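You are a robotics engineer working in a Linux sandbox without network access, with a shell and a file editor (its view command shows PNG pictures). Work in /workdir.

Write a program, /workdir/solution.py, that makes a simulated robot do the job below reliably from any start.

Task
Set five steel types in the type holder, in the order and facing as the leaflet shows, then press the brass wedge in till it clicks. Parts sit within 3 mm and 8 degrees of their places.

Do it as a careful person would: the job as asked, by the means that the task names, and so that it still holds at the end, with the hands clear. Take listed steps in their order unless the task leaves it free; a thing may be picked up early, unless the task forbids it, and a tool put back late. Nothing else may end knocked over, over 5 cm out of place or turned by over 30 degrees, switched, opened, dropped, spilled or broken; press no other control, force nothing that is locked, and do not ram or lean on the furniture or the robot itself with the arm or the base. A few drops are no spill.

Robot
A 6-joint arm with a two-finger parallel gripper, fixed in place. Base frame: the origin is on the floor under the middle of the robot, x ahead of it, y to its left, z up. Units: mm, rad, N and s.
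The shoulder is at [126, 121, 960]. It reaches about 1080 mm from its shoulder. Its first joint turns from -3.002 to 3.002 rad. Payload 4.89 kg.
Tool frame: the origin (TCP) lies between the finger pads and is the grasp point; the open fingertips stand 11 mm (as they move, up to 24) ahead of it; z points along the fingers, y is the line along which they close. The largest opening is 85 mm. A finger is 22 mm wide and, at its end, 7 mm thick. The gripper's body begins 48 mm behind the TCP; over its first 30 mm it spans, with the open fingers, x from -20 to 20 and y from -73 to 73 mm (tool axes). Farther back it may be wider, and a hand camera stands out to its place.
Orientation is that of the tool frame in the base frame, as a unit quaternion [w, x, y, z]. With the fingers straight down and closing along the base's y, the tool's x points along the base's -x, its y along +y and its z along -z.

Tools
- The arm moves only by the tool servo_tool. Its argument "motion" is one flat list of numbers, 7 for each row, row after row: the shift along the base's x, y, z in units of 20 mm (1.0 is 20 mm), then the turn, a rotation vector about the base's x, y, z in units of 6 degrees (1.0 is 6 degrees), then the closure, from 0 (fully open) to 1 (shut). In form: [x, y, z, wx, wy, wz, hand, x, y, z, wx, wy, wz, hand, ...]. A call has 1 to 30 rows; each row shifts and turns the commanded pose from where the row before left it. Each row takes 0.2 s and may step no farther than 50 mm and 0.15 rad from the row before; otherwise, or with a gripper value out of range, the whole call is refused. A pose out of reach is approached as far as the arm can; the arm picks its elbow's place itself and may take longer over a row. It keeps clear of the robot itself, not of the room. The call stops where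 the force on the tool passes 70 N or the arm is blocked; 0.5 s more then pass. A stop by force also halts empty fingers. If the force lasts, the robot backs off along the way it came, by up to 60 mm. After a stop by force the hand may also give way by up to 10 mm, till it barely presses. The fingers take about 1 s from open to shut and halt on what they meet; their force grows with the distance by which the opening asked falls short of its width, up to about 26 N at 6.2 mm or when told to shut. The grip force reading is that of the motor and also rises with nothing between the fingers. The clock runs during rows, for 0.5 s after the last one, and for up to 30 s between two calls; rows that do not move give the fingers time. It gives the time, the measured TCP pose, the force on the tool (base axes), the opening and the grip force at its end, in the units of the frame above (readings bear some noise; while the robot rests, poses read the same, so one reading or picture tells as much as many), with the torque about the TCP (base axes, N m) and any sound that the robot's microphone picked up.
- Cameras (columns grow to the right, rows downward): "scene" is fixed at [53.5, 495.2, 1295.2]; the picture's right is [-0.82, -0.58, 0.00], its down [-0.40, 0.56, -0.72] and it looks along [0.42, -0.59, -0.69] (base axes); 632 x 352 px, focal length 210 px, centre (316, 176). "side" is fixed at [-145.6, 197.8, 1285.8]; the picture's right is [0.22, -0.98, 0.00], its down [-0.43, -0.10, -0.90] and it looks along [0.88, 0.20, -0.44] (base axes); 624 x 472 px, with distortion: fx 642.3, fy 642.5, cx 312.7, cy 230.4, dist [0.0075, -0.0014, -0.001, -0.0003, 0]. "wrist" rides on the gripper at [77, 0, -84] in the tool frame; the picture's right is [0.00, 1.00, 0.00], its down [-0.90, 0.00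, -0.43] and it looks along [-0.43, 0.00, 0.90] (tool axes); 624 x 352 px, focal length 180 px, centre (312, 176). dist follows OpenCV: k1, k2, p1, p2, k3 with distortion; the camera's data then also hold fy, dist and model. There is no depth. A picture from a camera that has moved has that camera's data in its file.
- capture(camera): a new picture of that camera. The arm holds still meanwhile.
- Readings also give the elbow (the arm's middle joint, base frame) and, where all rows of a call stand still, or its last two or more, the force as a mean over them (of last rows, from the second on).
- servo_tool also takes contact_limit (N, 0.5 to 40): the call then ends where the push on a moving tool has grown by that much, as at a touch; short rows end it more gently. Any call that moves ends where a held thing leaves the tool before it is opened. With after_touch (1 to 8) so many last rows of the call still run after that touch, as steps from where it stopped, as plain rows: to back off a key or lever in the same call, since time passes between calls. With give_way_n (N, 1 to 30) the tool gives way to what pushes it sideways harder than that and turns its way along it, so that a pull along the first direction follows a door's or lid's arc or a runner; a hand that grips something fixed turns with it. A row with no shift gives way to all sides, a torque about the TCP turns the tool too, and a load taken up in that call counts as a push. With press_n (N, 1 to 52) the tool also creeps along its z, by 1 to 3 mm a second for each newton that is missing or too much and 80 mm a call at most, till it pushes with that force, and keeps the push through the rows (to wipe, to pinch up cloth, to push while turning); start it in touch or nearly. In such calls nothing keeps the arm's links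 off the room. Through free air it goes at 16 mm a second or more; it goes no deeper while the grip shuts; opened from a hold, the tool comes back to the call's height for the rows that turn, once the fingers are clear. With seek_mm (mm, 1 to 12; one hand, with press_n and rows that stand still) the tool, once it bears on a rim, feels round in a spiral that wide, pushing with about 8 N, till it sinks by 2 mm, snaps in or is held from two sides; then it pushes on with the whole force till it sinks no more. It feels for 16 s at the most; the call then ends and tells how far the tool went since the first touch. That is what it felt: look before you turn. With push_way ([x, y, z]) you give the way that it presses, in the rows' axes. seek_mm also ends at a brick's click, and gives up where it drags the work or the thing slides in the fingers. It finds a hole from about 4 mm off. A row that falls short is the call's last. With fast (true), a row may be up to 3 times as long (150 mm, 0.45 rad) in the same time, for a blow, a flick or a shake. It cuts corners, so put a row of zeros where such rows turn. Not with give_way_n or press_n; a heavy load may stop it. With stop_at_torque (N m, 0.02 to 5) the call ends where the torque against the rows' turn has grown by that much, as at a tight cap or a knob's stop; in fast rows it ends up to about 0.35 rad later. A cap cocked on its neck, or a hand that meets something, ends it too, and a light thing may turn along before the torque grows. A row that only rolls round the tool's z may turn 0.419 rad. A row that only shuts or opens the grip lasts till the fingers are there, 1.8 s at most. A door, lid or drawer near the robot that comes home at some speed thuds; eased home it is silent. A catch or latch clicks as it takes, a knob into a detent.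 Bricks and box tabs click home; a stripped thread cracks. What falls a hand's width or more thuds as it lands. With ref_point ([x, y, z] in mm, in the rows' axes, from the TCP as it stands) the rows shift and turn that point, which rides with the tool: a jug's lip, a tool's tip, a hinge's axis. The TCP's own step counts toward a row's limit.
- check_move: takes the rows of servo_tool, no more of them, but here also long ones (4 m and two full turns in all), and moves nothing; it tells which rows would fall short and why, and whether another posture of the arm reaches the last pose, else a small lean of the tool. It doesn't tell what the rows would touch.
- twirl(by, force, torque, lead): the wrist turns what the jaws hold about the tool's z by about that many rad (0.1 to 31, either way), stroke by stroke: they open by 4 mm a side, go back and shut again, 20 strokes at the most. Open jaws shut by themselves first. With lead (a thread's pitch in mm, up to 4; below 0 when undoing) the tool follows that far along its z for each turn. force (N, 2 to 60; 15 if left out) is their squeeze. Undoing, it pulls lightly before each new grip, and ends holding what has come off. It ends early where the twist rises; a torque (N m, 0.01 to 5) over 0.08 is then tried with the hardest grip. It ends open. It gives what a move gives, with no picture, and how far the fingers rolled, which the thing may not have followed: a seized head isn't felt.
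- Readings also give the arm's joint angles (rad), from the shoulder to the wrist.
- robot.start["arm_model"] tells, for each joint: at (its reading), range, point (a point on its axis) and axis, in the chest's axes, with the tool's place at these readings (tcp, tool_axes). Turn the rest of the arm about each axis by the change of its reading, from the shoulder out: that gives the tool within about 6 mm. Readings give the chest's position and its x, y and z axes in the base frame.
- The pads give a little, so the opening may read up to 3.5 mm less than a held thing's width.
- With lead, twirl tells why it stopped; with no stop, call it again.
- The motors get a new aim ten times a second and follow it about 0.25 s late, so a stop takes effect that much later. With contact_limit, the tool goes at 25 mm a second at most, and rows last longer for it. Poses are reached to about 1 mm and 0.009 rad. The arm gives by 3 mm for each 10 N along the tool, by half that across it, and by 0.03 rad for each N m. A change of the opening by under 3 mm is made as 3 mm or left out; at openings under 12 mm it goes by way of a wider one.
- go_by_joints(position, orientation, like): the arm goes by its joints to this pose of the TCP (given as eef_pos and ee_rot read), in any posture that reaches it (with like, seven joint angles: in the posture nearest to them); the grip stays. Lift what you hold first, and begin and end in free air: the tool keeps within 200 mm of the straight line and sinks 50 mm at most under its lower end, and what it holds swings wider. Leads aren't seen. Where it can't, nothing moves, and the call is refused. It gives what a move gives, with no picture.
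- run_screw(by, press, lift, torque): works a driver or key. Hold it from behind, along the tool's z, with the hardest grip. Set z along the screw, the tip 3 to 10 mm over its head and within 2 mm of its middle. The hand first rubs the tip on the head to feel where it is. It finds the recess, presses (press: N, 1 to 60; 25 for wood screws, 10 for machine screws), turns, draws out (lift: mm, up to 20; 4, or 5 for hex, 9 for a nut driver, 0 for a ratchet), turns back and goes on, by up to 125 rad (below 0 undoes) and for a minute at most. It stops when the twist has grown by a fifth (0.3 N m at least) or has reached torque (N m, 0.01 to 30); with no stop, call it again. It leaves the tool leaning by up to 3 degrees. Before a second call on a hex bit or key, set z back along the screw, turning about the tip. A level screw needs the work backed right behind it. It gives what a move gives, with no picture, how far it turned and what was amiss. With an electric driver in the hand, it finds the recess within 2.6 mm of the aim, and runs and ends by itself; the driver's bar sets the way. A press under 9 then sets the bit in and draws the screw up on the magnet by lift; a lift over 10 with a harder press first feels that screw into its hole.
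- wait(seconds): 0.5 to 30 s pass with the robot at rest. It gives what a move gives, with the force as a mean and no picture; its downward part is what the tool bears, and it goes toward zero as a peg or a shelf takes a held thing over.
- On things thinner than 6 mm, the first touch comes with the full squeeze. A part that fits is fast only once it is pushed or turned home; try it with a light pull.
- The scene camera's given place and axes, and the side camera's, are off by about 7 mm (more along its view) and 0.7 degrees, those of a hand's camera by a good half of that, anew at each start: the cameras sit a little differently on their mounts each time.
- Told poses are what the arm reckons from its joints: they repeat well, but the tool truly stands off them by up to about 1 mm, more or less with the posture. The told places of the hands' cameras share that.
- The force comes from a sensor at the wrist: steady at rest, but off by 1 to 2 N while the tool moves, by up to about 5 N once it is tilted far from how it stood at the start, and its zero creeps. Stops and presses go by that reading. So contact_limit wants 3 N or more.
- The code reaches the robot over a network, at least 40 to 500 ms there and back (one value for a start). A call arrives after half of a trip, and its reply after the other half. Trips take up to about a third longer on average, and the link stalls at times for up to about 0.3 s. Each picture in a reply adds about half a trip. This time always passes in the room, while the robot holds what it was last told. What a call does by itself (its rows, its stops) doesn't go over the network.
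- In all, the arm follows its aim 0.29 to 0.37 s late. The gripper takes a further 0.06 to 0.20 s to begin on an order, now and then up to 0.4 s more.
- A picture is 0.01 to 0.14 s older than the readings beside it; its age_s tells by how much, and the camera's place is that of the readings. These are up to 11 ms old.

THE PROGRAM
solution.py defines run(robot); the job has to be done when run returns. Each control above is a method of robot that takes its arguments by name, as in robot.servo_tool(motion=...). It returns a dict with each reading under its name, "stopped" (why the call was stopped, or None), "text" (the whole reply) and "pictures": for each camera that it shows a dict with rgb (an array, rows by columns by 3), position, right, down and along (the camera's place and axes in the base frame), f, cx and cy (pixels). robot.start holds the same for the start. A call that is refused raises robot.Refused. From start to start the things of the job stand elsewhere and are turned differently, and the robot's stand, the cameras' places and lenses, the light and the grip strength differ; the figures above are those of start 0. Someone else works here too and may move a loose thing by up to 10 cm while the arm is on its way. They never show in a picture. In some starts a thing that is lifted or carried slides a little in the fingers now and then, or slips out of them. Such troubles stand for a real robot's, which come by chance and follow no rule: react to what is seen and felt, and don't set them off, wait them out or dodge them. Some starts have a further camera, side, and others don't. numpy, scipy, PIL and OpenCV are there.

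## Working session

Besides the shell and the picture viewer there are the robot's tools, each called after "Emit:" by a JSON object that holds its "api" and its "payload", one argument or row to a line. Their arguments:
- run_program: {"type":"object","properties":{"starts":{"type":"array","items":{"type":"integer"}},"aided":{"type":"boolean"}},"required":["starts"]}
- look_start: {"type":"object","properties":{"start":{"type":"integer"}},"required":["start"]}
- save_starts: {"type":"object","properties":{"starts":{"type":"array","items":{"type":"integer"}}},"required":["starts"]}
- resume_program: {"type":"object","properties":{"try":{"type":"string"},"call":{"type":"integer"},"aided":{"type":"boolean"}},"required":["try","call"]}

Start 0 reads:
time: 0.0
eef_pos: [508.0, -92.2, 1045.1]
ee_rot: [0.0, 0.0, 1.0, 0.0]
contact_force: [0.0, 0.0, 0.0]
wrist_torque: [0.0, 0.0, 0.0]
grip_width: 85.0
gripper_force: 0.1
joint angles: [-0.501, -0.101, 0.0, 1.918, 1.817, 1.571, -0.501]
elbow: [26.1, 27.1, 1383.0]
chest position: [-0.2, 0.0, 960.1]
chest axes: [[1.0, 0.0, 0.0], [0.0, 1.0, 0.0], [0.0, 0.0, 1.0]]
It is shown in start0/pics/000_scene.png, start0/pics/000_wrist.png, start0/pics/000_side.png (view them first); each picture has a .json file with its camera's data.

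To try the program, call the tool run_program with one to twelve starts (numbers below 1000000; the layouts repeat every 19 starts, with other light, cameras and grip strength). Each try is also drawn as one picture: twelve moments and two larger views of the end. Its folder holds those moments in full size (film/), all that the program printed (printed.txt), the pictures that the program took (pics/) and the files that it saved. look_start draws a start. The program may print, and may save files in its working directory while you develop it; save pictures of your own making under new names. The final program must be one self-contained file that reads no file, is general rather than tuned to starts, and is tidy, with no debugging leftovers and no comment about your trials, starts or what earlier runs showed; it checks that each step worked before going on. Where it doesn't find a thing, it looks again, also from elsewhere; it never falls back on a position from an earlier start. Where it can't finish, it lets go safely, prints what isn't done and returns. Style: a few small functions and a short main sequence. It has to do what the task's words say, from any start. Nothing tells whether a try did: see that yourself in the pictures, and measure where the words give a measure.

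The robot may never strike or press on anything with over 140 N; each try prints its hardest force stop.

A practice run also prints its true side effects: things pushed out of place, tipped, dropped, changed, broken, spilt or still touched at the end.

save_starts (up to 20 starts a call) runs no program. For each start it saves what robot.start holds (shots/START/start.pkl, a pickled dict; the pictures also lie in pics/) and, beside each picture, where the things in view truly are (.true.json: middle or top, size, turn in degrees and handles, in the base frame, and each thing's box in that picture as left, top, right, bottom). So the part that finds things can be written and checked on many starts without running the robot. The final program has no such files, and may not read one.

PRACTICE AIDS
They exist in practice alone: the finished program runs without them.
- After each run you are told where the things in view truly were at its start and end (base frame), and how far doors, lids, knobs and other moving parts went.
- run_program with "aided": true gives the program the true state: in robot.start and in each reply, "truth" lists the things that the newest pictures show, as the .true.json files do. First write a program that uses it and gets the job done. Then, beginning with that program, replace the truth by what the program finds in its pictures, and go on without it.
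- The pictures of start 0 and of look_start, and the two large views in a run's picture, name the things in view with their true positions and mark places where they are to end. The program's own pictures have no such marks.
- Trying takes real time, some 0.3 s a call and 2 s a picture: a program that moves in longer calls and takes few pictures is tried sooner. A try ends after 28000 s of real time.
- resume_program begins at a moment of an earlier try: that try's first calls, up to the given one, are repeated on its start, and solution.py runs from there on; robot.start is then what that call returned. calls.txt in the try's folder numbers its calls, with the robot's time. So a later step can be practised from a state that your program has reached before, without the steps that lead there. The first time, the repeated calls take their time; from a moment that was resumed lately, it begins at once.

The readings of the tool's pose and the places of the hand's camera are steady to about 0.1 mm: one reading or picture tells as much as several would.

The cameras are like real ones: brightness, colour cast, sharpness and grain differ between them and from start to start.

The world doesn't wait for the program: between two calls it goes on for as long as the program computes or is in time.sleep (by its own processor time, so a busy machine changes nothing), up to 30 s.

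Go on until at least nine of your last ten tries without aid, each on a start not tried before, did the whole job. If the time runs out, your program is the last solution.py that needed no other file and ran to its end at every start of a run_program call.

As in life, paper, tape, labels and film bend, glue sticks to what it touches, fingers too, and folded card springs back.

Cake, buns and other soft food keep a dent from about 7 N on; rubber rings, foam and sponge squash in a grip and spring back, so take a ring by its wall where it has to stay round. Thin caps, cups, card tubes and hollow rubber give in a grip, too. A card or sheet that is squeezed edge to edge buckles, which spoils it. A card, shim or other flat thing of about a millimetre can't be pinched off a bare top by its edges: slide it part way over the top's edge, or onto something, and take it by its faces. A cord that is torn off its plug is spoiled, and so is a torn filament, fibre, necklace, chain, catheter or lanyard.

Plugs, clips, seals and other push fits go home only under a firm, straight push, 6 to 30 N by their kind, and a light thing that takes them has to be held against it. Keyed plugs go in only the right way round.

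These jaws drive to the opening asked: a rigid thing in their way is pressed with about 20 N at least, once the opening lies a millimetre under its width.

```bash
cd /workdir; ls -laR . | head -60; cat start0/pics/*.json; nproc; free -g; python3 -V
```

```text
.:
total 16
drwxr-xr-x  4 agent agent 4096 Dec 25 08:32 .
drwxr-xr-x 22 root  root  4096 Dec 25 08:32 ..
drwxr-xr-x  2 agent agent 4096 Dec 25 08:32 pics
drwxr-xr-x  3 agent agent 4096 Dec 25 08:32 start0

./pics:
total 8
drwxr-xr-x 2 agent agent 4096 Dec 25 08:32 .
drwxr-xr-x 4 agent agent 4096 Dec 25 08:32 ..

./start0:
total 12
drwxr-xr-x 3 agent agent 4096 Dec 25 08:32 .
drwxr-xr-x 4 agent agent 4096 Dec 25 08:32 ..
drwxr-xr-x 2 agent agent 4096 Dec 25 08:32 pics

./start0/pics:
total 1124
drwxr-xr-x 2 agent agent   4096 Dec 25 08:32 .
drwxr-xr-x 3 agent agent   4096 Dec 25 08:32 ..
-rw-r--r-- 1 agent agent    195 Jan  1  1970 000_scene.json
-rw-r--r-- 1 agent agent 401784 Jan  1  1970 000_scene.png
-rw-r--r-- 1 agent agent    275 Jan  1  1970 000_side.json
-rw-r--r-- 1 agent agent 378521 Jan  1  1970 000_side.png
-rw-r--r-- 1 agent agent    193 Jan  1  1970 000_wrist.json
-rw-r--r-- 1 agent agent 341069 Jan  1  1970 000_wrist.png
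{"position": [53.5, 495.2, 1295.2], "right": [-0.8159, -0.5782, 0.0], "down": [-0.3983, 0.562, -0.7249], "along": [0.4191, -0.5914, -0.6889], "f": 210.1, "cx": 316.0, "cy": 176.0, "age_s": 0.061}{"position": [-145.6, 197.8, 1285.8], "right": [0.2182, -0.9759, 0.0], "down": [-0.4285, -0.0958, -0.8985], "along": [0.8768, 0.1961, -0.439], "f": 642.3, "cx": 312.7, "cy": 230.4, "fy": 642.5, "dist": [0.0075, -0.0014, -0.001, -0.0003, 0], "model": "radial", "age_s": 0.098}{"position": [431.9, -93.2, 1129.7], "right": [0.0012, 1.0, 0.0014], "down": [0.9022, -0.0017, 0.4311], "along": [0.4311, 0.0007, -0.9022], "f": 180.2, "cx": 312.0, "cy": 176.0, "age_s": 0.046}2
               total        used        free      shared  buff/cache   available
Mem:               3           0           3           0           0           3
Swap:              0           0           0
Python 3.13.15
```

View /workdir/start0/pics/000_scene.png

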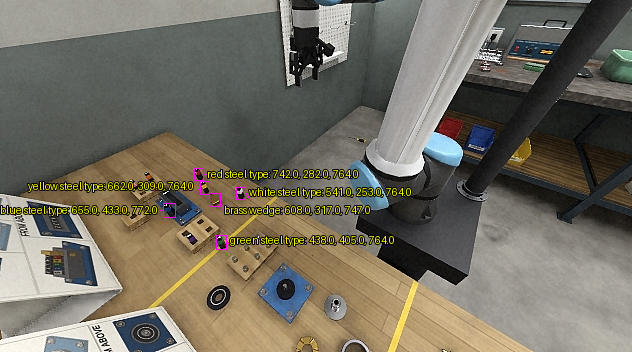

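View /workdir/start0/pics/000_wrist.png

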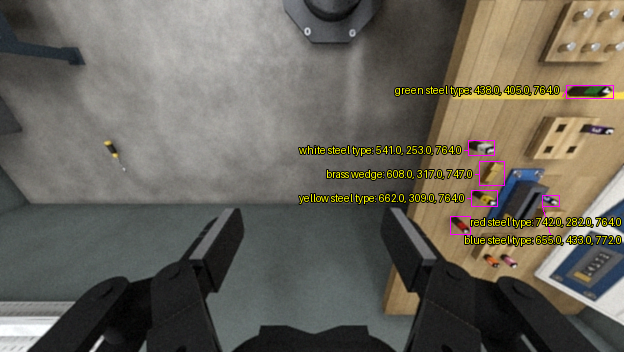

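View /workdir/start0/pics/000_side.png

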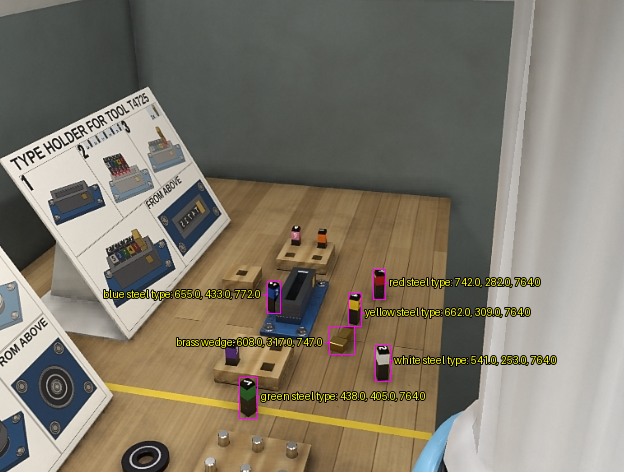

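Emit:
{"api": "save_starts", "payload": {
  "starts": [0,1,2,3,4,5,6,7,8,9,10,11,12,13,14,15,16,17,18]
}}

```text
shots/0: start.pkl, pics/000_scene.true.json, pics/000_wrist.true.json, pics/000_side.true.json
shots/1: start.pkl, pics/000_scene.true.json, pics/000_wrist.true.json, pics/000_side.true.json
shots/2: start.pkl, pics/000_scene.true.json, pics/000_wrist.true.json, pics/000_side.true.json
shots/3: start.pkl, pics/000_scene.true.json, pics/000_wrist.true.json, pics/000_side.true.json
shots/4: start.pkl, pics/000_scene.true.json, pics/000_wrist.true.json, pics/000_side.true.json
shots/5: start.pkl, pics/000_scene.true.json, pics/000_wrist.true.json, pics/000_side.true.json
shots/6: start.pkl, pics/000_scene.true.json, pics/000_wrist.true.json, pics/000_side.true.json
shots/7: start.pkl, pics/000_scene.true.json, pics/000_wrist.true.json, pics/000_side.true.json
shots/8: start.pkl, pics/000_scene.true.json, pics/000_wrist.true.json, pics/000_side.true.json
shots/9: start.pkl, pics/000_scene.true.json, pics/000_wrist.true.json, pics/000_side.true.json
shots/10: start.pkl, pics/000_scene.true.json, pics/000_wrist.true.json, pics/000_side.true.json
shots/11: start.pkl, pics/000_scene.true.json, pics/000_wrist.true.json, pics/000_side.true.json
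shots/12: start.pkl, pics/000_scene.true.json, pics/000_wrist.true.json, pics/000_side.true.json
shots/13: start.pkl, pics/000_scene.true.json, pics/000_wrist.true.json, pics/000_side.true.json
shots/14: start.pkl, pics/000_scene.true.json, pics/000_wrist.true.json, pics/000_side.true.json
shots/15: start.pkl, pics/000_scene.true.json, pics/000_wrist.true.json, pics/000_side.true.json
shots/16: start.pkl, pics/000_scene.true.json, pics/000_wrist.true.json, pics/000_side.true.json
shots/17: start.pkl, pics/000_scene.true.json, pics/000_wrist.true.json, pics/000_side.true.json
shots/18: start.pkl, pics/000_scene.true.json, pics/000_wrist.true.json, pics/000_side.true.json
```

Emit:
{"api": "look_start", "payload": {
  "start": 1
}}

```text
time: 0.0
eef_pos: [586.1, 208.6, 1073.8]
ee_rot: [0.0, 0.0, 1.0, 0.0]
contact_force: [0.0, 0.0, 0.0]
wrist_torque: [0.0, 0.0, 0.0]
grip_width: 85.3
gripper_force: 0.0
joint angles: [0.14, 0.15, 0.0, 1.587, 1.737, 1.571, 0.14]
elbow: [122.0, 16.1, 1379.9]
chest position: [-0.1, -0.1, 960.1]
chest axes: [[1.0, -0.0004, 0.0], [0.0004, 1.0, 0.0], [0.0, 0.0, 1.0]]
pictures: runs/002_start1/pics/000_scene.png, runs/002_start1/pics/000_wrist.png, runs/002_start1/pics/000_side.png
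```

```bash
cd /workdir; ls -R shots/0 runs; cat shots/0/pics/000_side.true.json; echo; cat shots/0/pics/000_scene.true.json; python3 -c "
import pickle
d=pickle.load(open('shots/0/start.pkl','rb'))
for k,v in d.items():
    if k=='pictures':
        for c,p in v.items(): print(c,{a:(b if a!='rgb' else b.shape) for a,b in p.items()})
    else: print(k,v)
"; pip list 2>/dev/null
```

```text
runs:
002_start1

runs/002_start1:
pics

runs/002_start1/pics:
000_scene.json
000_scene.png
000_side.json
000_side.png
000_wrist.json
000_wrist.png

shots/0:
pics
start.pkl

shots/0/pics:
000_scene.json
000_scene.png
000_scene.true.json
000_side.json
000_side.png
000_side.true.json
000_wrist.json
000_wrist.png
000_wrist.true.json
{"time_s": 0.0, "things": [{"name": "white steel type", "centre": [541.0, 253.0, 764.0], "size": [14.0, 14.0, 48.0], "yaw": 21.0, "tilt": 0, "foot_top_z": [740.0, 788.0], "box": [375, 345, 390, 381]}, {"name": "blue steel type", "centre": [655.0, 433.0, 772.0], "size": [14.0, 14.0, 48.0], "yaw": -26.0, "tilt": 0, "foot_top_z": [748.0, 796.0], "box": [267, 281, 280, 313]}, {"name": "green steel type", "centre": [438.0, 405.0, 764.0], "size": [14.0, 14.0, 48.0], "yaw": 149.0, "tilt": 0, "foot_top_z": [740.0, 788.0], "box": [239, 377, 257, 418]}, {"name": "yellow steel type", "centre": [662.0, 309.0, 764.0], "size": [14.0, 14.0, 48.0], "yaw": -10.0, "tilt": 0, "foot_top_z": [740.0, 788.0], "box": [348, 293, 361, 326]}, {"name": "red steel type", "centre": [742.0, 282.0, 764.0], "size": [14.0, 14.0, 48.0], "yaw": -158.0, "tilt": 0, "foot_top_z": [740.0, 788.0], "box": [373, 269, 385, 299]}, {"name": "brass wedge", "centre": [608.0, 317.0, 747.0], "size": [14.0, 22.0, 52.0], "yaw": -13.0, "tilt": 90, "foot_top_z": [740.0, 754.0], "box": [329, 326, 354, 354]}]}
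{"time_s": 0.0, "things": [{"name": "white steel type", "centre": [541.0, 253.0, 764.0], "size": [14.0, 14.0, 48.0], "yaw": 21.0, "tilt": 0, "foot_top_z": [740.0, 788.0], "box": [236, 187, 245, 199]}, {"name": "blue steel type", "centre": [655.0, 433.0, 772.0], "size": [14.0, 14.0, 48.0], "yaw": -26.0, "tilt": 0, "foot_top_z": [748.0, 796.0], "box": [163, 203, 175, 217]}, {"name": "green steel type", "centre": [438.0, 405.0, 764.0], "size": [14.0, 14.0, 48.0], "yaw": 149.0, "tilt": 0, "foot_top_z": [740.0, 788.0], "box": [216, 235, 226, 249]}, {"name": "yellow steel type", "centre": [662.0, 309.0, 764.0], "size": [14.0, 14.0, 48.0], "yaw": -10.0, "tilt": 0, "foot_top_z": [740.0, 788.0], "box": [200, 181, 209, 194]}, {"name": "red steel type", "centre": [742.0, 282.0, 764.0], "size": [14.0, 14.0, 48.0], "yaw": -158.0, "tilt": 0, "foot_top_z": [740.0, 788.0], "box": [194, 168, 203, 180]}, {"name": "brass wedge", "centre": [608.0, 317.0, 747.0], "size": [14.0, 22.0, 52.0], "yaw": -13.0, "tilt": 90, "foot_top_z": [740.0, 754.0], "box": [209, 193, 220, 206]}]}stopped None
text time: 0.0
eef_pos: [508.0, -92.2, 1045.1]
ee_rot: [0.0, 0.0, 1.0, 0.0]
contact_force: [0.0, 0.0, 0.0]
wrist_torque: [0.0, 0.0, 0.0]
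grip_width: 85.0
gripper_force: 0.1
joint angles: [-0.501, -0.101, 0.0, 1.918, 1.817, 1.571, -0.501]
elbow: [26.1, 27.1, 1383.0]
chest position: [-0.2, 0.0, 960.1]
chest axes: [[1.0, 0.0, 0.0], [0.0, 1.0, 0.0], [0.0, 0.0, 1.0]]
time 0.0
eef_pos [508.0, -92.2, 1045.1]
ee_rot [0.0, 0.0, 1.0, 0.0]
contact_force [0.0, 0.0, 0.0]
wrist_torque [0.0, 0.0, 0.0]
grip_width 85.0
gripper_force 0.1
joint angles [-0.501, -0.101, 0.0, 1.918, 1.817, 1.571, -0.501]
elbow [26.1, 27.1, 1383.0]
chest position [-0.2, 0.0, 960.1]
chest axes [[1.0, 0.0, 0.0], [0.0, 1.0, 0.0], [0.0, 0.0, 1.0]]
scene {'position': array([  53.5,  495.2, 1295.2]), 'right': array([-0.8159, -0.5782,  0.    ]), 'down': array([-0.3983,  0.562 , -0.7249]), 'along': array([ 0.4191, -0.5914, -0.6889]), 'f': 210.1, 'cx': 316.0, 'cy': 176.0, 'age_s': 0.061, 'rgb': (352, 632, 3)}
wrist {'position': array([ 431.9,  -93.2, 1129.7]), 'right': array([0.0012, 1.    , 0.0014]), 'down': array([ 0.9022, -0.0017,  0.4311]), 'along': array([ 4.311e-01,  7.000e-04, -9.022e-01]), 'f': 180.2, 'cx': 312.0, 'cy': 176.0, 'age_s': 0.046, 'rgb': (352, 624, 3)}
side {'position': array([-145.6,  197.8, 1285.8]), 'right': array([ 0.2182, -0.9759,  0.    ]), 'down': array([-0.4285, -0.0958, -0.8985]), 'along': array([ 0.8768,  0.1961, -0.439 ]), 'f': 642.3, 'cx': 312.7, 'cy': 230.4, 'fy': 642.5, 'dist': array([ 0.0075, -0.0014, -0.001 , -0.0003,  0.    ]), 'model': 'radial', 'age_s': 0.098, 'rgb': (472, 624, 3)}
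arm_model {'at': [-0.50091, -0.10123, 0.0, 1.91847, 1.81776, 1.57062, -0.50091], 'range': [[-2.96706, 2.96706], [-1.65806, 1.95477], [0.0, 0.0], [0.03491, 2.86234], [-1.15192, 4.76475], [-2.96706, 2.96706], [-3.05433, 3.05433]], 'point': [[60.0, 0.0, 0.0], [126.3, 121.0, 0.0], [126.3, 121.0, 0.0], [25.7, 26.8, 422.8], [359.2, -155.8, 327.2], [420.1, -44.4, 327.2], [507.9, -92.4, 227.3]], 'axis': [[0.0, 0.0, 1.0], [0.4802, 0.8771, 0.0], [0.0, 0.0, 0.0], [0.4802, 0.8771, 0.0], [-0.4802, -0.8771, 0.0], [-0.8771, 0.4802, -0.0005], [0.0006, 0.0, -1.0]], 'slides': [False, False, False, False, False, False, False], 'tcp': [508.0, -92.4, 85.2], 'tool_axes': [[-1.0, 0.0001, -0.0006], [0.0001, 1.0, 0.0], [0.0006, 0.0, -1.0]]}
```

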